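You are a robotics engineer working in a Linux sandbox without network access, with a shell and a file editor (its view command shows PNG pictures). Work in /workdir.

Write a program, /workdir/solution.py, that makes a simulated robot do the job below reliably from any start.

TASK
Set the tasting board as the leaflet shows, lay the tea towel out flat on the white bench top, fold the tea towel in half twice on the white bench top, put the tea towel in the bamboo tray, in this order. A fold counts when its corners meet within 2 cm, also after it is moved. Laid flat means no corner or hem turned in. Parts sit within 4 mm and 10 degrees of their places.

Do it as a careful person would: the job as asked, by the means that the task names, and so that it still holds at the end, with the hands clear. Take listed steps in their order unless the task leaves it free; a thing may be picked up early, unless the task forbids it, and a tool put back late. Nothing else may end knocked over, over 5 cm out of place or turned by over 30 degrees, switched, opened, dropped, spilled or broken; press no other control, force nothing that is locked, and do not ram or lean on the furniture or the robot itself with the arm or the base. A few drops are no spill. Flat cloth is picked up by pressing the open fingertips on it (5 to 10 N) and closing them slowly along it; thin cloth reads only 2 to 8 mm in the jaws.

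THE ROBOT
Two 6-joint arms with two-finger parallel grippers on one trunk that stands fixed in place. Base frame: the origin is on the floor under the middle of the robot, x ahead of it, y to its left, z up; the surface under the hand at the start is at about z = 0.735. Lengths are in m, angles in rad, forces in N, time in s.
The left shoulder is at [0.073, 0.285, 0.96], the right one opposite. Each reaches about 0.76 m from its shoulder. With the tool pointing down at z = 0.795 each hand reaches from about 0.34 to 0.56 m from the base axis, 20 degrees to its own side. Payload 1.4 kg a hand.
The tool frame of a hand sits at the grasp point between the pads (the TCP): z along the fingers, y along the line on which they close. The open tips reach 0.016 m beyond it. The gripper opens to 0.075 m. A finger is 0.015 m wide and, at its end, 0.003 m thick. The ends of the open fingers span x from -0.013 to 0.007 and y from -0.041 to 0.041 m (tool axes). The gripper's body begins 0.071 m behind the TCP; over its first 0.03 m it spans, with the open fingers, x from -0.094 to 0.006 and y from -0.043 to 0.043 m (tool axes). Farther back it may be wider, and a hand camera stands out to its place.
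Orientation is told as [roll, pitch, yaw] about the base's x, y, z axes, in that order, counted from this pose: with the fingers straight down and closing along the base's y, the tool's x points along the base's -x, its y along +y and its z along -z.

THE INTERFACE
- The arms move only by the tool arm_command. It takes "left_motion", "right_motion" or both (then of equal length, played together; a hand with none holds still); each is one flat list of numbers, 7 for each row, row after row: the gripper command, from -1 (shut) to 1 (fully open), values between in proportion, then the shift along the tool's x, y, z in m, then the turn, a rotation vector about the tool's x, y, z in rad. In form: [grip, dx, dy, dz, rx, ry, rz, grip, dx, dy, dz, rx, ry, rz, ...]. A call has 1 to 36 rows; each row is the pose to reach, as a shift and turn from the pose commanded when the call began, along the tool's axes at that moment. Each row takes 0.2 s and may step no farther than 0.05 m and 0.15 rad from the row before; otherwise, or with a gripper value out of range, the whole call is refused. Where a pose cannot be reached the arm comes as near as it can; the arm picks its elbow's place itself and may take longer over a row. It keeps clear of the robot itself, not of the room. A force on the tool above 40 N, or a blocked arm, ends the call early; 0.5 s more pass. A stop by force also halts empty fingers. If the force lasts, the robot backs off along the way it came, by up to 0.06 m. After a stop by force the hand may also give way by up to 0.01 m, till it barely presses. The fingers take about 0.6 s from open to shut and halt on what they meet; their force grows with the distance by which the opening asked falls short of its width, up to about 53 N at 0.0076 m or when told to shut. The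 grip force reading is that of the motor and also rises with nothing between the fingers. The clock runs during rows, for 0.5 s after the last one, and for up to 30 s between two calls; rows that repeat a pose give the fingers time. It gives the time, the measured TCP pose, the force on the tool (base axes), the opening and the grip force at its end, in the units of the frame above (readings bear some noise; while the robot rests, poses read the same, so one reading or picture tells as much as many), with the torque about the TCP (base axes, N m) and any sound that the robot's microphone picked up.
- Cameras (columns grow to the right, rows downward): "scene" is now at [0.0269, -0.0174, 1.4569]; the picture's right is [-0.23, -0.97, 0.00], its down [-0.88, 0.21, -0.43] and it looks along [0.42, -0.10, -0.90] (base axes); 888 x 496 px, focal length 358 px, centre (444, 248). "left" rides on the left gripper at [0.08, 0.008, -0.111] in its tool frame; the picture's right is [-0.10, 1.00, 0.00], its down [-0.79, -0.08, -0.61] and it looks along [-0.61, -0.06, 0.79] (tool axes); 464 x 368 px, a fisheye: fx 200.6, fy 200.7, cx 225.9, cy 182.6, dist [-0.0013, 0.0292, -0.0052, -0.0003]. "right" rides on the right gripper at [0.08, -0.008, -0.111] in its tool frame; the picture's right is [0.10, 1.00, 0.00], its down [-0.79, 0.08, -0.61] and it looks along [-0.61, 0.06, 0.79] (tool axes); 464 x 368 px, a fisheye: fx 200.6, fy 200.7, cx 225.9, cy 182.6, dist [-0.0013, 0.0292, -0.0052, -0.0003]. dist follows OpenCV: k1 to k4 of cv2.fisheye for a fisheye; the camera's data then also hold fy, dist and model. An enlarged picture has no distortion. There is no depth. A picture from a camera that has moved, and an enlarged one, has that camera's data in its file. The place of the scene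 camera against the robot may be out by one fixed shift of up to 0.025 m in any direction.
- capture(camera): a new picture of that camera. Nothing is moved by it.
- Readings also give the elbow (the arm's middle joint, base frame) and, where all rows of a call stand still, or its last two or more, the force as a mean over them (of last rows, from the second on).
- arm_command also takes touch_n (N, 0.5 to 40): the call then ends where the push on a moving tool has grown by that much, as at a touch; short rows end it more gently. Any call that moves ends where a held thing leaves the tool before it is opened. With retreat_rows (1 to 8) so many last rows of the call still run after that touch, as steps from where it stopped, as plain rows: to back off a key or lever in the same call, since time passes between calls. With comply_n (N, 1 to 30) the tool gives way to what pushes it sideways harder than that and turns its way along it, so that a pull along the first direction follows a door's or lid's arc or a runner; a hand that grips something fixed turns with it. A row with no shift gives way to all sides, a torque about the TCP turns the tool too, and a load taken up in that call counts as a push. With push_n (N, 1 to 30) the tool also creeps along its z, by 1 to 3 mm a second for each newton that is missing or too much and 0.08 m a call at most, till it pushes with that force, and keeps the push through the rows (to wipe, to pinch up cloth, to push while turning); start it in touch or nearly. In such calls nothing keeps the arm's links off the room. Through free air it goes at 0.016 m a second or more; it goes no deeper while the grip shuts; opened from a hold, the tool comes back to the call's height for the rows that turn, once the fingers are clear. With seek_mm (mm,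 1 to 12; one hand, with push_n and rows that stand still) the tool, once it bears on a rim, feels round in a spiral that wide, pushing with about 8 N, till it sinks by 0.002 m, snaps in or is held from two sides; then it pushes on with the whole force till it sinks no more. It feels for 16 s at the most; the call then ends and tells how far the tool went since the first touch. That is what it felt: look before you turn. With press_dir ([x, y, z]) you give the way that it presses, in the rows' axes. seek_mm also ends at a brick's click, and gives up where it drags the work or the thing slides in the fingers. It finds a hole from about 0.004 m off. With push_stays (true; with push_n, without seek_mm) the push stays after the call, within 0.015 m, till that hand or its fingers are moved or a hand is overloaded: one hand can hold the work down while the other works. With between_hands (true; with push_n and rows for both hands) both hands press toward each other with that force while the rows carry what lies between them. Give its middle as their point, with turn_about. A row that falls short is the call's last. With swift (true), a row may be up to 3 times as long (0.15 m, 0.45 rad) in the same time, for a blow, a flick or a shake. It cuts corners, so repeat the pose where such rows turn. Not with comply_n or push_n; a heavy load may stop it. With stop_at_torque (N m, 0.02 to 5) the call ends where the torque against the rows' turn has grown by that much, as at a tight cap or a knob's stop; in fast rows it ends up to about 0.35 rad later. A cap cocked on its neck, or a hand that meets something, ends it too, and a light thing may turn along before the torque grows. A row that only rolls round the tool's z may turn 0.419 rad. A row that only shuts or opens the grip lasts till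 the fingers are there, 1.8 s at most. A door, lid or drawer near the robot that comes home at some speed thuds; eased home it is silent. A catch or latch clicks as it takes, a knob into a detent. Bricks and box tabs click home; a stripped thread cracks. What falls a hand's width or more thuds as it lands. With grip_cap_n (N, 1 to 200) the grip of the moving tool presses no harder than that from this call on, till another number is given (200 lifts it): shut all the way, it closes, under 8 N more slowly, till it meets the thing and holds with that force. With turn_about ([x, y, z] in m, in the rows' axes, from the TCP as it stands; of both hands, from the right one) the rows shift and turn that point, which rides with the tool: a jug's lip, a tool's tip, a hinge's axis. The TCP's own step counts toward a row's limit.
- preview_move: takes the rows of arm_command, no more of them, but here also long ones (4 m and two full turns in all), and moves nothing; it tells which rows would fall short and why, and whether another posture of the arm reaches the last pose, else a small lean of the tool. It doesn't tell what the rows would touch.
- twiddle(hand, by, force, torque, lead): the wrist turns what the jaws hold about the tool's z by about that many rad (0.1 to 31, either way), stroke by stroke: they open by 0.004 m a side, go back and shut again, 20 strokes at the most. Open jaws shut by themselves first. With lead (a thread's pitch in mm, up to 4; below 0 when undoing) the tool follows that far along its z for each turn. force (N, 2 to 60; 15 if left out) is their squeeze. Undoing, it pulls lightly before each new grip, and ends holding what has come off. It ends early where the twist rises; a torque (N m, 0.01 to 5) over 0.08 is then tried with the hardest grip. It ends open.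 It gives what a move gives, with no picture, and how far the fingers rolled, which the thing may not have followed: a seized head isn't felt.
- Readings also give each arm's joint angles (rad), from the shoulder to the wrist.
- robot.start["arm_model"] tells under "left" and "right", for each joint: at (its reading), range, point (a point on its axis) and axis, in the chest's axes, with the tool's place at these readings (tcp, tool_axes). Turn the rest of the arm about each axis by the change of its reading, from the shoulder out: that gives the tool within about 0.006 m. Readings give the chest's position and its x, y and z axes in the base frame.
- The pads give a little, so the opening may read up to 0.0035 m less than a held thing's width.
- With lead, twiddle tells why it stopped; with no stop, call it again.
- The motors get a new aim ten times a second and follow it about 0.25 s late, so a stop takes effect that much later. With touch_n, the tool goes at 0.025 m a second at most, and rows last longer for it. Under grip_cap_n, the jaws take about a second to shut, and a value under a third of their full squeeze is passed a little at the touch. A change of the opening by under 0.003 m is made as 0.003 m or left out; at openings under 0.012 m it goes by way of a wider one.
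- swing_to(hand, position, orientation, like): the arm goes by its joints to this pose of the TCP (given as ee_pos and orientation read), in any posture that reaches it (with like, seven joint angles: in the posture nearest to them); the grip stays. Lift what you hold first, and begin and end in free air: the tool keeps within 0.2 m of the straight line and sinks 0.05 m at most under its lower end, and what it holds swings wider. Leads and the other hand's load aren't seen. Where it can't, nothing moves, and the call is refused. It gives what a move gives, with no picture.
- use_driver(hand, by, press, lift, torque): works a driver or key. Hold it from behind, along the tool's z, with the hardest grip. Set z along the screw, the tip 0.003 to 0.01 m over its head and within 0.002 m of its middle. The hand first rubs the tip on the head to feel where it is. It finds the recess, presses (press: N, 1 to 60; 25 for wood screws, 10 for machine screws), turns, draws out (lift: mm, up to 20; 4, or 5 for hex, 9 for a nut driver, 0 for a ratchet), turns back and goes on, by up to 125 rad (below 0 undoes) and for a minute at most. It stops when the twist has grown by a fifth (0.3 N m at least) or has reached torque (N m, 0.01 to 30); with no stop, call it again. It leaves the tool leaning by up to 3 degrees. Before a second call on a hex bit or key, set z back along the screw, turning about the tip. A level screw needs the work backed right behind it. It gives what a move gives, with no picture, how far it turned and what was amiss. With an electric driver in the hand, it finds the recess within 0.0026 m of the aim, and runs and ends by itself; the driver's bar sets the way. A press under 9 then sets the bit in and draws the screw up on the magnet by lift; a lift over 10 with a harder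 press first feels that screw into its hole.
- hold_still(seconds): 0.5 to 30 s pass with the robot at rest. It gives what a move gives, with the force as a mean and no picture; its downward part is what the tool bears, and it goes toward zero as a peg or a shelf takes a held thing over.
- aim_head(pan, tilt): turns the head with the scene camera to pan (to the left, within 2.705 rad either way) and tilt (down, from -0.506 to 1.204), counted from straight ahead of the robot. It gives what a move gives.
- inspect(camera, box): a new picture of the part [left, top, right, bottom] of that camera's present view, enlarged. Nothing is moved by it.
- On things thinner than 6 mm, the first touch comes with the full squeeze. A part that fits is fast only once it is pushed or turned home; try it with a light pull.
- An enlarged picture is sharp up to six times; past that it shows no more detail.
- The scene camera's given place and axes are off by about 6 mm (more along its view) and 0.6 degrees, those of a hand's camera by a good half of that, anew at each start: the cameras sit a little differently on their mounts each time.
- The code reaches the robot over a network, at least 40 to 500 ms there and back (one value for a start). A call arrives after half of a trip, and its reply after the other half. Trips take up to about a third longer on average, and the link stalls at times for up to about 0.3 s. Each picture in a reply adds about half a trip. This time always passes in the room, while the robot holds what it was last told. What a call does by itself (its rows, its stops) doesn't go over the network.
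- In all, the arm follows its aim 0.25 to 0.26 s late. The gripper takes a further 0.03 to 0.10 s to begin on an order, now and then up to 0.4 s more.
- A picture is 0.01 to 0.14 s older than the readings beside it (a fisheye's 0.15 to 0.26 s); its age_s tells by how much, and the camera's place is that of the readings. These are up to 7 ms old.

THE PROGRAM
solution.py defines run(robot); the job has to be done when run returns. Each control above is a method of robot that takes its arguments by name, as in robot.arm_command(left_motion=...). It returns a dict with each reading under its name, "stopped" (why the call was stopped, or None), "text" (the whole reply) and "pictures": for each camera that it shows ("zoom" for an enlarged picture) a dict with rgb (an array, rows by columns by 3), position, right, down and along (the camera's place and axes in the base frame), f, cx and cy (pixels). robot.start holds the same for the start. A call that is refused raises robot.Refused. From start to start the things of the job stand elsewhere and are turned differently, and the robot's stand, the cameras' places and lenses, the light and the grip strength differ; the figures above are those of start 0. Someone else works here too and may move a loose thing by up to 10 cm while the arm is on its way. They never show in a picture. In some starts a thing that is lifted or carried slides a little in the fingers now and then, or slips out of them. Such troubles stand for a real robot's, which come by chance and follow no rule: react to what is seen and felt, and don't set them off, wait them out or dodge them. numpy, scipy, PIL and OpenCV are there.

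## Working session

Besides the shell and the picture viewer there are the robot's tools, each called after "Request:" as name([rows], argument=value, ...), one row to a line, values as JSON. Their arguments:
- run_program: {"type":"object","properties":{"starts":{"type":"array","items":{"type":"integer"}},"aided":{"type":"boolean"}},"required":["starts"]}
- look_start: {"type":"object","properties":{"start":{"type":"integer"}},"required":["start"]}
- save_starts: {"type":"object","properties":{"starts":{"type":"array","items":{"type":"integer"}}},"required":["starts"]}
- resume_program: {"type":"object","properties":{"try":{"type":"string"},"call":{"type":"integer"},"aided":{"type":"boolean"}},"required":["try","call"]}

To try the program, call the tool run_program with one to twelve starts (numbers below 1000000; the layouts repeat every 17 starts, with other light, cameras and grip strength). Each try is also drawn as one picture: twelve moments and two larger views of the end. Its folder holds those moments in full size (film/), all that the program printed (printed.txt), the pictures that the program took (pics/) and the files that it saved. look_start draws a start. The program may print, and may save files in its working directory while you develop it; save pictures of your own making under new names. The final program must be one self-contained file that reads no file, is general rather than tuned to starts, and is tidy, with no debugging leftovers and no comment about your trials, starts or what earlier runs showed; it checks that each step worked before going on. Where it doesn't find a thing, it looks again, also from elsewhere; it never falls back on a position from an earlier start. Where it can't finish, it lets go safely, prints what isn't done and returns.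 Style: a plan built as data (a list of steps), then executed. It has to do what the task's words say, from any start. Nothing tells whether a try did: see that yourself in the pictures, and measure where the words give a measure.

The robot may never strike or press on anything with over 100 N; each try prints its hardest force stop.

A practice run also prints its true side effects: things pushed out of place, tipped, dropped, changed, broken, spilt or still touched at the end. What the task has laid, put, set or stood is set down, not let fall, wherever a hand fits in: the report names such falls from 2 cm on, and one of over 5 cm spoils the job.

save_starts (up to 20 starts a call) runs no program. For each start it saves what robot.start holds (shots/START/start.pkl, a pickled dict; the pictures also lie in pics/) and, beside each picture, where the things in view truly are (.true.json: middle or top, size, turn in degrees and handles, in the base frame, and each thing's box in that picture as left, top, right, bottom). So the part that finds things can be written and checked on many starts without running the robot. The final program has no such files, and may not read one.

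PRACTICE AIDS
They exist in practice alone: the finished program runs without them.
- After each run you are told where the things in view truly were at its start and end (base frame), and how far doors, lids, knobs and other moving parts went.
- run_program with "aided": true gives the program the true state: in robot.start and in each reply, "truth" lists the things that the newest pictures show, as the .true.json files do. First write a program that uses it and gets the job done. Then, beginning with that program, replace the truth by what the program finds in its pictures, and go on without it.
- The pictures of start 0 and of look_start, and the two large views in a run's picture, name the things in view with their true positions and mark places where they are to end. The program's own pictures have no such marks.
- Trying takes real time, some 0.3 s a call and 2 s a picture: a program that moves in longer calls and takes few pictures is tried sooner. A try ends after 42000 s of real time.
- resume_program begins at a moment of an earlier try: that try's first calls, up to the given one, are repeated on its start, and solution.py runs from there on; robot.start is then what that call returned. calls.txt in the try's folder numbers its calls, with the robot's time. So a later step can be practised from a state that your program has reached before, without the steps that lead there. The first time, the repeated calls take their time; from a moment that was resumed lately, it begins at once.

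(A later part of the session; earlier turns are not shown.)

```bash
cd /workdir; cat dev/x2.py dev/variants.py dev/mock.py dev/hook.py dev/build.py
```

```text
import os
START=int(os.getcwd().rsplit('start',1)[1].split('_')[0]) if 'start' in os.getcwd() else 0
RUN=int(os.path.basename(os.getcwd())[:3]) if 'start' in os.getcwd() else 0
V=dict(last=True,folds=[],tea=True,stop=99,limit=10000,spare=1800,redo=8)
VARIANTS={}
exec(open('/workdir/dev/variants.py').read())
V.update(VARIANTS.get(START,{})); V.update(VARIANTS.get(('run',RUN),{}))
class TimeUp(Exception): pass
_look=look_at_towel
def look_at_towel(job,layers=1):
    c=_look(job,layers)
    if 'start' in os.getcwd() and _time.time()-_S['t0']>V['limit']: raise TimeUp
    return c
def mismatch():
    t=_towel()
    if not t: return None,np.zeros(6,int)
    C=np.array(t['own_corners']); return t,(np.sort(norm(C[:,None]-C)[np.triu_indices(4,1)])*1000).round().astype(int)
def report(job,name,ok):
    if ok and name in('fold_once','fold_again'): _look(job,2*len(job.folds))
    t,d=mismatch()
    if t:
        z=(np.array(t['own_corners'])[:,2]*1000-735).round().astype(int)
        txt=f"{name[:7]} {'' if ok else 'FAILED'} {t.get('lies_open')} {z if name=='spread' else d[:2] if d[-1]>200 else d[-3:]} n{_S['n']} t{_time.time()-_S['t0']:.0f}"
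        print(txt) if name in('spread','fold_once','fold_again','check_tray') else dbg('PRINT',txt)
    return d
def side_view(job,action):
    try:
        c=_look(job,4); out=-job.folds[-1 if action is turn_to_tray else 0]; edge=c.edge_toward(c.middle,out); room=Room(job.blocks()); opts=[]
        for h in SIDES:
            for lean in (0.8,0.62,0.5):
                T=tips_at(at(edge+(0.06 if action is turn_lengthwise else 0.01)*out,BENCH_Z+0.04),tool_axes(bearing(-out),lean))
                if job.rig.slack(h,T)>0.1 and room.gap(T,hand_balls(0.075))>0.015 and job.rig.can_go({h:job.way_to(h,T)+[T]}): opts.append((lean,h,T)); break
        if not opts: dbg('SIDE none'); return
        lean,h,T=max(opts,key=lambda o:o[0]); job.come_to({h:T},0.075); v=job.hand_view(h); dbg('SIDE',action.__name__,h,lean)
        B=c.box()
        for p in B[np.argsort(B@sum(job.folds))[:3-len(job.folds)]]: job.rig.zoom(h,v,at(p,BENCH_Z+0.005)+0.045*np.concatenate([np.eye(3),-np.eye(3)])*[1,1,.5])
    except Trouble as x: dbg('SIDE',x); let_go_safely(job)
def main(robot):
    job=Job(robot); dbg('V',START,V); number=0; redo=V['redo']; names=[s.name for s in PLAN]
    while number<len(PLAN) and number<=V['stop']:
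        step=PLAN[number]
        if step.action is place_part and not V['tea']: number+=1; continue
        dbg('STEP',step.name)
        try:
            ok=carry_out(job,step)
            d=report(job,step.action.__name__,ok) if 5<number<14 else None
        except TimeUp: print('time up in',step.name,job.lays); break
        except Exception: print('BUG',_tb.format_exc()[-300:]); dbg(_tb.format_exc()); ok=False
        if ok and step.action in(turn_lengthwise,fold_again,turn_to_tray): side_view(job,step.action)
        if step.action is check_board: dbg('BOARD',list(job.placed)); len(job.placed)<5 and print('board',list(job.placed)); ok=False
        if ok or step.action is place_part: number+=1
        elif number and redo and _time.time()-_S['t0']<V['limit']-V['spare']: redo-=1; number=6; job.lays=0
        else: break
VARIANTS={172:dict(stop=2)}
"""kinematic dry run of the towel steps on synthetic towels"""
import lib
from t16 import *
import json,time
exec(open('x2.py').read().split('class TimeUp')[0]); lib.V=V
exec(open('mockbot.py').read())
if __name__=='__main__':
    lib.dbg=lambda *a:None
    heap=synth(np.array([[0.36,-0.1],[0.5,-0.12],[0.53,0.02],[0.47,0.13],[0.35,0.1]]))
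    for s in [int(a) for a in sys.argv[1:]]:
        rb,job=setup(s%17)
        if s%17==14: job.leaflet=None
        job.park(); job.place=P=choose_place(job); print(s,P.p[:2].round(2),end=' ')
        h=TOWEL_SIDE/2; rect=lambda x0,x1,y0,y1:P(lifted([[x0,y0],[x1,y0],[x1,y1],[x0,y1]],0))[:,:2]
        def lay(c): job.park(); lay_out(job,c,choose_corners(job,c,0.048,0),INSET)
        def over(c,f=turn_over,d=INSET):
            job.park(); p=hem_pinches(job,c,c.square(P.yaw))
            if not p[0]: raise Trouble('no hem')
            f(job,c,*p)
        def strokes(c,near):
            sq=c.square(P.yaw,near); out=''
            for g in c.gaps(sq):
                if flaw(g)>1: job.park(); out+='y' if stroke(job,c,sq,g) else 'N'
            if 'N' in out: raise Trouble(out)
        def shake(c,cr,l): job.park(); job.creases=[(np.array(w),1) for w in cr]; shake_out(job,c,l)
        if os.environ.get('HEAP'):
            trial('heap',rb,lay,heap); trial('shake',rb,shake,heap,[],2); w=into_tray(job)
            for e in (1,-1):
                trial('shT',rb,shake,synth(job.tray.p[:2]+SQUARE@np.array([w,across(w)])*h/2),[w,e*across(w)],8)
                trial('shP',rb,shake,synth(rect(-h/2,h/2,-h/2,h/2)),[[-1,0],[0,e]],2)
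        rb.verbose=len(sys.argv)==2; trial('over',rb,over,synth(rect(-h,h,-h,h))); trial('hemlay',rb,over,synth(rect(-h,h,-h,h)),lay_out,0.024); cl=P.p[0]-0.26-h
        e=0.03; 0 and trial('ears',rb,strokes,synth(P(lifted([[-h,-h+e],[-h+e,-h],[h-e,-h],[h,-h+e],[h,h-e],[h-e,h],[-h+e,h],[-h,h-e]],0))[:,:2]),None)
        0 and trial('hem',rb,strokes,synth(rect(-h-min(cl,.05),h-.032-min(cl,.05),-h,h)),1)
        L={}; pl=choose_lay
        def spy(job,fold,p,w,way,turn,goals): L['p']=pl(job,fold,p,w,way,turn,goals); L['way']=way; L['pin']=p; return L['p']
        lib.choose_lay=spy; sl=slide_towel
        def spy2(job,c,l,m): L['goal']=m[0][1]; sl(job,c,l,m)
        lib.slide_towel=spy2
        def laid(w): way=L['way']; g=L['p'][-1].point+way*0.02; u=across(way[:2]); return synth(np.array([g[:2]-b*way[:2]+e*w*u for b,e in ((0,-1),(0,1),(h,1),(h,-1))]))
        def seq(*cs):
            it=iter(cs); lib.look_at_towel=lambda job,l=1:(job.park(),next(it)())[1]
        def show(): print(L['p'][-1].point[:2].round(2),*['%.2f'%x for x,_ in held_poses(job,rb.room,L['pin'],L['p'][-1]).values()],end=' ')
        if rb.verbose: lib.dbg=lambda *a:a[0] in('slide','crease pinches','lengthwise') and print('\n',*a)
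        seq(lambda:synth(rect(-h,h,-h,h)),lambda:laid(h)); trial('f1',rb,fold_once,job)
        if job.folds:
            show(); c=laid(h); seq(lambda:c); trial('turn',rb,turn_lengthwise,job)
            c=synth(L['goal']+SQUARE*[h/2,h]@np.array([job.folds[-1],across(job.folds[-1])])); seq(lambda:c,lambda:laid(h/2)); trial('f2',rb,fold_again,job)
        if len(job.folds)==2:
            show(); c=laid(h/2); seq(lambda:c); trial('turn',rb,turn_to_tray,job)
            w=into_tray(job); g=job.tray.p[:2]-(TRAY_HALF[0]+0.11+h/2)*w; c=synth(g+SQUARE@np.array([w,across(w)])*h/2); seq(lambda:c,lambda:c); trial('tray',rb,put_in_tray,job)
        lib.choose_lay=pl; print()
import time as _time, pickle as _pickle, traceback as _tb
np.set_printoptions(precision=3,suppress=True,linewidth=200)
_log=open('dbg.txt','w'); _S=dict(n=0,rig=None,t0=_time.time())
import os as _os
_D='/workdir/data/'+_os.path.basename(_os.getcwd()); _os.makedirs(_D,exist_ok=True); _cf=open(_D+'/calls.pks','wb')
def _towel():
    t=[x for x in _S.get('truth') or [] if x['name']=='tea towel' and 'own_corners' in x]; return t[0] if t else None
def dbg(*a):
    if a and isinstance(a[0],str) and a[0]=='TRUE':
        t=_towel(); r=_S['rig']
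        if not t: return
        C=np.array(t['own_corners']); _S.setdefault('marks',[]).append(dict(n=_S['n'],tag=a[1],C=C,open=t.get('lies_open'),top=t['top_z'],tools={h:tuple(r.pose(h)) for h in SIDES},w={h:r.width(h) for h in SIDES}))
        a=a+(t.get('lies_open'),t['top_z'],(C*1000).round().astype(int).tolist(),*[(h[0],(tips_of(r.pose(h))*1000).round().astype(int).tolist(),round(r.width(h)*1000,1)) for h in SIDES if r.pose(h).p[0]>0.1])
    r=_S['rig']; t=r.state.get('clock',0) if r else 0
    print(f"{_S['n']:4d} {t:6.1f}",*[np.round(x,4) if isinstance(x,(float,np.ndarray,np.floating)) else x for x in a],file=_log,flush=True)
_call=Rig.call
def _c(self,tool,**k):
    _S['rig']=self; r=_call(self,tool,**k); _S['n']+=1
    if _S['n']==1: _S['t0']=_time.time()
    if tool=='arm_command':
        _pickle.dump(dict(n=_S['n'],k=k,aim={h:tuple(self.aim[h]) for h in SIDES},st={a:b for a,b in r.items() if a not in('pictures','truth')}),_cf); _cf.flush()
        if r['stopped'] or 'out of reach' in r['text']: dbg('STOP',(r['stopped'] or '')[:80],*[(h[0],self.pose(h).p.round(3).tolist(),r[h+'_contact_force']) for h in SIDES],'gap %.3f'%arms_gap({h:self.reading(h) for h in SIDES},hand_balls(0.03)))
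    if r.get('truth') is not None: _S['truth']=r['truth']
    return r
Rig.call=_c
_view=Rig.view
def _v(self,camera,picture,white=None):
    v=_view(self,camera,picture,white)
    _pickle.dump(dict(n=_S['n'],cam=camera,pic={k:(cv2.imencode('.png',x)[1] if k=='rgb' else x) for k,x in picture.items()},white=v.white,pose=tuple(v.pose),truth=_S.get('truth'),tools={h:tuple(self.pose(h)) for h in SIDES},state={k:x for k,x in self.state.items() if k not in('pictures','text','truth','arm_model')}),open(f"{_D}/{_S['n']}.pkl",'wb'))
    return v
Rig.view=_v
_print=print
def print(*a,**k):
    if 'file' not in k:
        dbg('PRINT',*a)
        if str(a[0]).startswith('lay the towel out flat:'): return
    _print(*a,**k)
_run=run
def run(robot):
    try: globals().get('main',_run)(robot)
    except Exception:
        dbg(_tb.format_exc()); _print(_tb.format_exc()[-600:])
    finally:
        _pickle.dump(_S.get('marks',[]),open('marks.pkl','wb')); _print('real',int(_time.time()-_S['t0']),'clock',_S['rig'].state.get('clock'),'calls',_S['n'])
"""build.py [final | extra.py ...]: joins src/ into solution.py"""
import sys,glob,re
src='\n\n'.join(open(f).read() for f in sorted(glob.glob('/workdir/src/*.py')))
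if sys.argv[1:]==['final']:
    src=re.sub(r'(?m)^ *(else:\n *)?dbg\(.*\n(?= *\S|\n)',lambda m:'',src) if False else src
    src=re.sub(r'(?m)^( *)else:\n\1    dbg\(.*\n(?!\1    )','',src)
    src=re.sub(r'(?m)^ *dbg\(.*\n','',src)
else:
    src+='\n\n'+open('/workdir/dev/hook.py').read()+''.join('\n\n'+open(f).read() for f in sys.argv[1:])
compile(src,'solution.py','exec')
open('/workdir/solution.py','w').write(src); print(len(src.splitlines()),'lines')

import ast as _ast, collections as _c
_t=_ast.parse(''.join(open(f).read()+'\n' for f in sorted(__import__('glob').glob('/workdir/src/*.py'))))
_n=[x.name for x in _t.body if isinstance(x,(_ast.FunctionDef,_ast.ClassDef))]+[t.id for x in _t.body if isinstance(x,_ast.Assign) for T in x.targets for t in _ast.walk(T) if isinstance(t,_ast.Name)]
_d=[k for k,v in _c.Counter(_n).items() if v>1]
assert not _d,('DUPLICATE NAMES',_d)
```

```bash
cd /workdir; cat src/j_towel.py
```

```text
# ---------------------------------------------------------------- laying the towel out flat

INSET = 0.011  # how far inside the towel's edge the fingertips stand
CORNER_OPENINGS, HEM_OPENING = (0.041, 0.048), 0.043
CORNER_DIP, HEM_DIP = 0.015, 0.025  # how much the hand tilts so that the finger which gathers the cloth bears on it
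STRIP = 0.024  # how far from the hem the outer fingers stand when the towel is taken by it
SWEEP = 0.07  # the pace at which a hanging hem meets the bench, so that it bends away behind even if it is curled
SKIM = 0.06  # how much the hand tilts so that the finger which irons a corner passes just over the towel
ARCH_SPANS, ARCH = (0.024, 0.031, 0.038, 0.045), 0.0055  # the openings from which the fingers arch a corner, and by how much
RIDGE = 0.004  # how much more a hem may fall short once it has been pulled out as far as it goes
HIGHEST_TIPS = np.array([0.012, 0.018, 0.018, 0.012])  # a near corner that stands higher would hook under in the fold
SPLAY = 0.028  # how far the fingers go inward as they come down on a raised hem
DRAW_ON = 0.015  # how far the towel is drawn on as it is let go
LEAST_APART = 0.16  # how far the hands keep apart while the towel hangs from them
FAR_SIDE, NEAR_SIDE = 1, 3


def look_at_towel(job, layers=1):
    view = job.survey()
    points = cloth_points(view, job.bench)
    close = job.rig.zoom("scene", view, np.concatenate([points + 0.03 * way for way in (*np.eye(3), *-np.eye(3))]))
    dbg("TRUE", "look")
    return Cloth(close, points, BENCH_Z + 0.001 * layers)


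def border_of(corners):
    return np.concatenate([np.linspace(a, b, 6, endpoint=False) for a, b in zip(corners, np.roll(corners, -1, 0))])


def choose_place(job):
    """The pose for the flat towel that has the most room round it and its corners in easy reach."""
    room, half = Room(job.blocks()), TOWEL_SIDE / 2
    rim = border_of(SQUARE * half)
    run_up = np.linspace([half + 0.07, -half], [half + 0.07, half], 6)

    def cost(place):
        border, corners = place(lifted(rim, 0.0)), place(lifted(SQUARE * half, 0.0))
        reach = norm((corners - [shoulder(hand) for hand in ("right", "right", "left", "left")])[:, :2])
        shortfalls = [0.08 - room.distance(border).min(), 0.04 - room.distance(place(lifted(run_up, 0.0))).min(),
                      0.06 + beyond_edge(job.bench, BENCH_HALF, corners).max(), 0.3 - corners[:, 0].min(),
                      reach.max() - 0.52, 0.1 * abs(place.yaw)]
        return np.maximum(shortfalls, 0) ** 2 @ [1.5, 0.5, 2, 1, 1, 1]

    return min((upright([x, y, BENCH_Z], yaw) for x in np.arange(0.36, 0.52, 0.01) for y in np.arange(-0.2, 0.4, 0.015)
                for yaw in np.arange(-4, 5) * 0.1), key=cost)


def corner_nips(cloth, opening, point, along_edge, along_side):
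    """The nips with the outer finger in a corner, from the directions of the edge to be held and of the other one."""
    outer, nips, side = cloth.inset(point, INSET), [], np.sign(cross(along_edge, along_side))
    for angle in np.arange(-1, 8) * np.pi / 12 + 0.05:
        inward = heading(bearing(along_edge) + side * angle)
        if cloth.depth_at(outer + np.outer([0.5, 1], opening * inward)).min() > 0.6 * INSET:
            nips.append(Nip(outer + opening / 2 * inward, -inward, opening, 0.9 * abs(angle - np.pi / 4), opening / 2, CORNER_DIP))
    return nips


def on_creases(job, cloth, *corners):
    """On how many of the towel's likely creases these corners lie together."""
    return sum(min((corner.point - cloth.middle) @ way for corner in corners) > 0.02
               for way, area in job.creases if cloth.area < area)


def pair_worth(job, cloth, a, b):
    """How likely two corners, b next along the outline from a, are the ends of one hem."""
    apart = norm(a.point - b.point)
    length = min(apart / TOWEL_SIDE, 1.0) if apart < 1.12 * TOWEL_SIDE else 0.3
    trust = (a.trust + 0.1) * (b.trust + 0.1) * 0.1 ** on_creases(job, cloth, a, b)
    return trust * length / (1 + min(cloth.bow(a, b) / 0.04, 1.5))


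def choose_corners(job, cloth, opening, doubt):
    """Pinches at the two corners that promise to open the towel most; None if no two are in reach.

    Doubt mixes the choice up."""
    corners = [corner._replace(trust=corner.trust * math.exp(doubt * job.chance.normal())) for corner in cloth.corners()]
    pairs = sorted(itertools.permutations(corners, 2), key=lambda pair: -pair_worth(job, cloth, *pair))
    best = (0.0, None)
    for a, b in pairs[:14]:
        worth = pair_worth(job, cloth, a, b)
        if worth < best[0]:
            break
        nips = [corner_nips(cloth, opening, a.point, a.ahead, a.back), corner_nips(cloth, opening, b.point, b.back, b.ahead)]
        for hands, edge in ((("left", "right"), a.point - b.point), (("right", "left"), b.point - a.point)):
            turn = abs(wrap(bearing(edge) - np.pi / 2))
            pinches = plan_pinches(job, dict(zip(hands, nips))) if turn < 1.75 else None
            merit = worth * np.clip(ease_of(pinches) + 0.5 - 0.25 * turn, 0.05, 1.0)
            if pinches and merit > best[0] and can_pinch(job, pinches):
                best = (merit, pinches, a.trust, b.trust)
    dbg("pair", best[0], *best[2:], *[(h, p.nip.spot.round(3).tolist(), round(tool_yaw(p.tool), 2), round(p.ease, 2)) for h, p in (best[1] or {}).items()])
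    return best[1]


def shake_out(job, cloth, layers):
    """Lifts the towel with one hand, by a loose corner if it can, and trails it down across its place."""
    place, room, opening = job.place, Room(job.blocks(tray_open=True)), max(CORNER_OPENINGS)
    nips = [nip._replace(cost=nip.cost + 0.5 * (1 - corner.trust) + 0.6 * on_creases(job, cloth, corner))
            for corner in cloth.corners() for nip in corner_nips(cloth, opening, corner.point, corner.ahead, corner.back)]
    nips += [Nip(cloth.core(0.04), heading(angle), opening, 1.5, opening / 2, CORNER_DIP) for angle in np.arange(4) * np.pi / 4]
    pinches = easiest_pinch(job, nips, tray_open=True)
    if not pinches:
        raise Trouble("no hand reaches the towel")
    pinch(job, cloth, pinches, 7.0, 0.005, layers)
    job.creases, job.mended = [], {}
    (hand, (_, nip, tool)), = pinches.items()
    way, out = job.outer[hand] * place.R[:2, 1], facing_out(hand, nip.spot)
    turn, top = wrap(tool_yaw(tool) - out) + wrap(out - place.yaw), place.p[:2] - 0.14 * way
    steps = [(nip.spot + share * (top - nip.spot), rise, (1 - share) * turn)
             for share, rise in ((0.0, 0.1), (0.15, 0.25), (0.55, 0.36), (1.0, 0.38))]
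    steps += [(top + by * way, rise, 0.0) for by, rise in ((0.14, 0.19), (0.24, 0.05), (0.27, 0.02))]
    haul(job, {hand: [holding_at(job, room, hand, at(point, BENCH_Z + rise), tool_axes(place.yaw + angle, 0.1))[1]
                      for point, rise, angle in steps]})
    dbg("TRUE", "laid")
    smooth_out(job, [hand], opening, DRAW_ON * way)


def held_edge(points):
    """The middle between the hands' points, and the way from the right one to the left one."""
    return (points["left"] + points["right"]) / 2, (points["left"] - points["right"])[:2]


def side_by_side(job, middles, edge, axes):
    """Ways for the hands that hold the ends of an edge; they turn toward parallel where they would come too close."""
    room, ways = Room(job.blocks(tray_open=True)), {hand: [] for hand in SIDES}
    toe = {hand: wrap(bearing(R[:, 1]) - bearing(edge)) for hand, R in axes.items()}
    for middle in middles:
        trials = ({hand: holding_at(job, room, hand, middle + side / 2 * at(edge, 0), rot(-UP * share * toe[hand]) @ axes[hand])[1]
                   for hand, side in SIDES.items()} for share in (0.0, 0.25, 0.5, 0.75, 1.0))
        tried = []
        for poses in trials:
            tried.append((job.rig.gap(poses, HOLDING_BALLS), poses))
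            if tried[-1][0] > 0.008:
                break
        for hand, pose in max(tried, key=lambda trial: trial[0])[1].items():
            ways[hand].append(pose)
    return ways


def lift_by_edge(job, pinches, high, turn):
    """Lifts the held edge till its middle is at a point, turning it on the way; gives the hands' axes there."""
    middle, edge = held_edge({hand: tips_of(job.rig.pose(hand)) for hand in SIDES})
    ways = {hand: [] for hand in SIDES}
    for share, rise in ((0.05, 0.25), (0.25, 0.6), (0.6, 0.9), (1.0, 1.0)):
        spin, point = rot(UP * turn * share), middle + (high - middle) * [share, share, rise]
        apart = max(norm(edge), min(norm(edge) + 0.12 * rise, LEAST_APART))
        step = side_by_side(job, [point], spin @ at(apart * unit(edge), 0), {hand: spin @ pinches[hand].tool.R for hand in SIDES})
        ways = {hand: way + step[hand] for hand, way in ways.items()}
    haul(job, ways)
    return {hand: way[-1].R for hand, way in ways.items()}


def hang_up(job, cloth, pinches):
    """Lifts the towel by two corners and stretches it between them over its place.

    Gives the turn that this took, and how far the hands are apart."""
    rig, place = job.rig, job.place
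    pinch(job, cloth, pinches, 7.0, 0.005)
    job.creases, job.mended = [], {}
    _, edge = held_edge({hand: tips_of(rig.pose(hand)) for hand in SIDES})
    turn, high = wrap(bearing(place.R[:, 1]) - bearing(edge)), at(place.p, BENCH_Z + 1.08 * TOWEL_SIDE)
    axes, apart = lift_by_edge(job, pinches, high, turn), max(norm(edge), LEAST_APART)
    for wanted in np.arange(apart + 0.012, 1.4 * TOWEL_SIDE, 0.02):
        haul(job, side_by_side(job, [high], wanted * place.R[:, 1], axes), pace=0.01)
        apart = norm(tips_of(rig.pose("left")) - tips_of(rig.pose("right")))
        if wanted - apart > 0.012:
            break
    dbg("TRUE", "hung", apart)
    return turn, max(apart - 0.003, LEAST_APART)


def trail_down(job, pinches, turn, apart, goal, way, length):
    """Lays the hanging towel down, going this way, till the fingertips are at a goal with so much of it behind them."""
    room, end = Room(job.blocks()), goal[2] - BENCH_Z
    axes = {hand: rot(UP * turn) @ tool_axes(tool_yaw(pinches[hand].tool), 0.1) for hand in SIDES}
    for run_up in length + np.arange(0.065, 0.01, -0.01):
        steps = ((run_up, length + 0.035), (run_up - 0.1, length - 0.035), (0.45 * length + 0.01, 0.45 * length + 0.01),
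                 (0.04, end + 0.015), (0.0, end))
        ways = side_by_side(job, [at(goal - back * way, BENCH_Z + rise) for back, rise in steps], apart * job.place.R[:, 1], axes)
        if min(room.gap(poses[0], HOLDING_BALLS) for poses in ways.values()) > 0.012:
            break
    haul(job, {hand: poses[:1] for hand, poses in ways.items()}, pace=0.02)
    job.rig.grip(SIDES, 0.0, rows=5)
    dbg("TRUE", "ready", [job.rig.pose(h).R[:, 2].round(2).tolist() for h in SIDES])
    haul(job, {hand: poses[1:] for hand, poses in ways.items()}, pace=[SWEEP, 0.045, 0.035, 0.02], turn=0.25)
    dbg("TRUE", "laid")


def lay_out(job, cloth, pinches, inset):
    """Lifts the towel by two corners, so far inside them, and lays it down again with the same face up."""
    middle, edge = held_edge({hand: each.nip.spot for hand, each in pinches.items()})
    way, opening = job.place.R[:, 0] * np.sign(cross(edge, cloth.middle - middle)), pinches["left"].nip.opening
    turn, apart = hang_up(job, cloth, pinches)
    outward = np.mean([rot(UP * turn) @ at(each.nip.way, 0) for each in pinches.values()], 0)
    length = TOWEL_SIDE - inset - opening * np.clip(outward @ way, 0, 1)
    goal = job.place.p + (length - TOWEL_SIDE / 2 - DRAW_ON) * way + (inset + 0.004 + BACK) * UP
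    trail_down(job, pinches, turn, apart, goal, way, length)
    smooth_out(job, SIDES, opening, DRAW_ON * way[:2])
    job.creases = [(way[:2], 1.15 * cloth.area)]


def hem_pinches(job, cloth, square):
    """Pinches at both ends of the near hem that close across it, and how far the outer fingers are from it."""
    middles, hem = middles_of(square), unit(square[3] - square[0])
    out = unit(middles[NEAR_SIDE] - middles[FAR_SIDE])
    for inset in (STRIP, STRIP + 0.014):
        spot = cloth.edge_toward(square.mean(0), out) - (inset + HEM_OPENING / 2) * out
        reach = {hand: min(norm(cloth.edge_toward(finger, side * hem) - finger)
                           for finger in spot + np.outer([-0.5, 0.5], HEM_OPENING * out)) for hand, side in SIDES.items()}
        nips = {hand: [Nip(spot + (reach[hand] - by) * side * hem, out, HEM_OPENING, 15 * (by - INSET), HEM_OPENING / 2, HEM_DIP)
                       for by in (INSET, INSET + 0.015)] for hand, side in SIDES.items()}
        pinches = checked_pinches(job, nips) if min(reach.values()) > 0.11 else None
        if pinches:
            return pinches, inset
    return None, None


def turn_over(job, cloth, pinches, inset):
    """Lifts the towel by its near hem and lays it down the other way up, so that what was tucked under lies on top."""
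    way, length = job.place.R[:, 0], TOWEL_SIDE - inset - HEM_OPENING
    near = job.place(lifted(SQUARE[[0, 3]] * TOWEL_SIDE / 2, 0.0))
    closer = np.clip(min(-0.01 - beyond_edge(job.bench, BENCH_HALF, near).max(), near[:, 0].min() - 0.255), 0, 0.06)
    goal = job.place.p + (length - TOWEL_SIDE / 2 - closer) * way + 0.009 * UP
    trail_down(job, pinches, *hang_up(job, cloth, pinches), goal, way, length)
    release(job, {hand: 0.02 * way for hand in SIDES}, 0.02)
    job.turned_over = True


def iron(job, cloth, gap, layers=1):
    """Takes the curl out of a corner.

    One finger pins the towel while the other strokes out over the corner, in steps; at each it arches the cloth a little."""
    rig, wide, narrow = job.rig, 0.07, 0.013
    pin = max(0.06, 2.2 * gap.cut + 0.02)
    pinches = easiest_pinch(job, [Nip(gap.point - (pin - wide / 2) * way, way, wide, abs(angle), (wide - narrow) / 2, -SKIM)
                                  for angle in (-0.4, -0.2, 0.0, 0.2, 0.4) for way in [heading(bearing(gap.way) + angle)]])
    for hand, (ease, nip, tool) in (pinches or {}).items():
        start = nip._replace(spot=nip.spot - nip.slide * nip.way, opening=narrow)
        press_on(job, cloth, {hand: Pinch(ease, start, when_shut(nip, tool))}, 7.0, 0.003, layers)
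        level = rot(at(SKIM * across(nip.way), 0)) @ tool.R
        step_finger(job, hand, level, nip.way, -SKIM, 1, min(pin - 0.018, wide))
        dbg("TRUE", "stroked")
        step_finger(job, hand, level, nip.way, SKIM, -1, ARCH_SPANS[0])
        dbg("TRUE", "ironed", ARCH)
        for span in ARCH_SPANS:
            if span > rig.opening[hand]:
                step_finger(job, hand, level, nip.way, -1.5 * SKIM, 1, span)
            step_finger(job, hand, level, nip.way, 0.0, 1, span - ARCH)
            dbg("TRUE", "crimp", job.hand_view(hand) and 0)
        lift_off(job, [hand])


def pull_hem(job, cloth, gap):
    """Pins the towel with one hand; the other comes down on a raised hem with an inward stroke that splays it, and pulls."""
    rig, out = job.rig, at(gap.way, 0)
    crest = job.scene.on_level(job.scene.project(at(gap.point - gap.size * gap.way, BENCH_Z)), BENCH_Z + 0.012)[:2]
    half = ((gap.point - crest) @ gap.way + SPLAY - 0.012) / 2
    pull = [Nip(crest + (half - SPLAY) * gap.way, across(gap.way), FULL_OPENING)]
    pin = [Nip(gap.point - 0.26 * gap.way, heading(bearing(across(gap.way)) + angle), FULL_OPENING, 0.3 * abs(angle))
           for angle in (-0.8, -0.4, 0.0, 0.4, 0.8)]
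    puller = max(SIDES, key=lambda hand: ease_of(plan_pinches(job, {hand: pull, OTHER[hand]: pin}, spare=half)))
    pinches = checked_pinches(job, {puller: pull, OTHER[puller]: pin}, spare=half)
    if not pinches:
        return
    down = {hand: each.tool.shifted(-half * out * (hand == puller)) for hand, each in pinches.items()}
    come_over(job, cloth, pinches)
    for hand in SIDES:
        above = down[hand].shifted(0.021 * UP + SPLAY * out * (hand == puller))
        push_on(rig, {hand: [above]}, pace=0.012)
        sight_close(job, hand, cloth, pinches[hand].nip.spot, 0.002)
        rig.settle(hand, above)
    dbg("TRUE", "above", puller, (rig.pose(puller).p - down[puller].p) * 1e3)
    push_on(rig, {hand: [pose] for hand, pose in down.items()}, pace=0.004, then_press=7.0)
    dbg("TRUE", "splayed", (rig.pose(puller).p - down[puller].p) * 1e3)
    push_on(rig, {puller: [rig.pose(puller).shifted(free_stroke(job, puller, 2 * half * gap.way, FULL_OPENING))]},
            pace=0.005, press=7.0)
    dbg("TRUE", "pulled", (rig.pose(puller).p - down[puller].p) * 1e3, 2e3 * half, [rig.state[h + "_contact_force"] for h in SIDES])
    lift_off(job, SIDES)


def flaws_among(gaps, leeway):
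    """By the number of a gap that tells of a corner or a hem that is turned in: how large the flaw is."""
    corners = {number: gap.cut for number, gap in enumerate(gaps[:4]) if gap.cut > 0.0085 + leeway / 4 or gap.size > 0.02 + leeway}
    return corners | {number: gap.size for number, gap in enumerate(gaps) if number >= 4 and gap.size > 0.01 + leeway}


def corner_heights(job, cloth, square):
    """How high the hands' cameras show the corners' tips to stand."""
    pinches = checked_pinches(job, crease_nips(FIRST_FOLD, middles_of(square)[[0, 2]]))
    if not pinches:
        return np.zeros(4)
    come_over(job, cloth, pinches)
    right, left = job.hand_view("right"), job.hand_view("left")
    heights = np.array([cloth.tip_height(corner, view) for corner, view in zip(square, (right, right, left, left))])
    dbg("HEIGHTS", heights * 1e3, square.round(3).tolist())
    return heights


def mend(job, cloth, gaps, flaws, tries):
    """Pulls out a hem or irons a corner, so many times or while that gains; False if there is nothing to try."""
    for number, size in sorted(flaws.items(), key=lambda flaw: (flaw[0] < 4, -flaw[1])):
        before = job.mended.setdefault(number, [])
        if 0.008 < size < 0.042 and (len(before) < tries or size < min(before) - 0.004):
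            before.append(size)
            dbg("MEND", number, size)
            (iron if number < 4 else pull_hem)(job, cloth, gaps[number])
            return True
    return False


def lay_anew(job, cloth, square):
    """Lifts the towel and lays it down again: by a hem if its square is known, else by two corners, else by one."""
    on_tray = job.tray and np.mean(beyond_edge(job.tray, TRAY_HALF, lifted(cloth.line, BENCH_Z)) < 0) > 0.4
    setbacks = 6 if on_tray or len(job.creases) > 1 else job.setbacks % 7
    job.lays, job.setbacks = job.lays + 1, job.setbacks + 1
    pinches, inset = hem_pinches(job, cloth, square) if square is not None and setbacks < 3 else (None, None)
    if pinches:
        dbg("LAY", "lay_out" if job.turned_over else "turn_over", inset)
        (lay_out if job.turned_over else turn_over)(job, cloth, pinches, inset)
    elif setbacks < 6 and (pinches := choose_corners(job, cloth, CORNER_OPENINGS[job.lays % 2], 0.1 * min(job.lays - 1, 4))):
        dbg("LAY", "lay_out", INSET)
        lay_out(job, cloth, pinches, INSET)
    else:
        dbg("LAY", "shake", on_tray)
        shake_out(job, cloth, 8 if on_tray else 2)
    job.setbacks = 0


def spread(job):
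    """Lays the towel out flat: by two corners till it is open, then by a hem, over and back, till nothing is turned in."""
    for hand in SIDES:
        tune(job, hand)
    job.creases, job.folds = [(way, 0.75 * TOWEL_SIDE ** 2) for way in job.folds] or job.creases, []
    while job.has_time():
        cloth, job.place, turned = look_at_towel(job), choose_place(job), job.turned_over
        if cloth.area < (0.65 if turned else 0.8) * TOWEL_SIDE ** 2:
            lay_anew(job, cloth, None)
            continue
        square, leeway = cloth.square(job.place.yaw, FAR_SIDE if turned else None), min(0.0002 * job.lays, 0.004)
        gaps = cloth.gaps(square)
        dbg("GAPS", turned, *[f"{g.size * 1e3:.0f}/{g.cut * 1e3:.0f}" for g in gaps[:4]], *["|" + ",".join(f"{g.size * 1e3:.0f}" for g in gaps[k:k + 3]) for k in (4, 7, 10, 13)], cloth.area / TOWEL_SIDE ** 2)
        flaws = {number: size for number, size in flaws_among(gaps, leeway).items() if number in (0, 3) or not turned}
        worst = max(gap.size for gap in gaps)
        if (worst < 0.05 or turned) and mend(job, cloth, gaps, flaws, 1):
            continue
        if not turned and not flaws_among(gaps, leeway + RIDGE):
            heights = corner_heights(job, cloth, square)
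            if mend(job, cloth, gaps, {number: height for number, height in enumerate(heights) if height > 0.009}, 2):
                continue
            if (heights < HIGHEST_TIPS + leeway).all():
                job.creases, job.lays, job.curled_end = [], 0, 1.0 if heights[1] > heights[2] else -1.0
                return
        lay_anew(job, cloth, square if worst < (0.11 if turned else 0.06) else None)
    raise Undone("the towel doesn't come out flat")


def put_cloth_down(job, hands):
    """Lowers whatever these hands still hold of the towel onto the bench, and lets it go."""
    rig = job.rig
    holding = [hand for hand in hands if rig.width(hand) > 0.35 * LAYER and rig.pose(hand).p[2] > BENCH_Z + 0.05]
    if len(holding) == 1:
        empty = OTHER[holding[0]]
        rig.grip([empty], 0.036)
        job.park([empty])
    if holding:
        tips = {hand: tips_of(rig.pose(hand)) for hand in holding}
        middle = sum(tips.values()) / len(tips)
        over = at(job.place.p + 0.05 * job.place.R[:, 0], max(middle[2], BENCH_Z + 0.1))
        down = at(job.place.p - 0.07 * job.place.R[:, 0], BENCH_Z + 0.02)
        points = {hand: [p + at(tip - middle, 0) for p in (over, (over + down) / 2, down)] for hand, tip in tips.items()}
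        push_on(rig, along(job, points, {hand: tool_axes(tool_yaw(rig.pose(hand)), 0.1) for hand in holding}))
    holding = holding or hands
    if all(hand in job.outer and rig.pose(hand).p[2] < BENCH_Z + 0.06 for hand in holding):
        smooth_out(job, holding, HEM_OPENING, np.zeros(2))
    else:
        release(job, {hand: np.zeros(2) for hand in holding}, 0.036)
```

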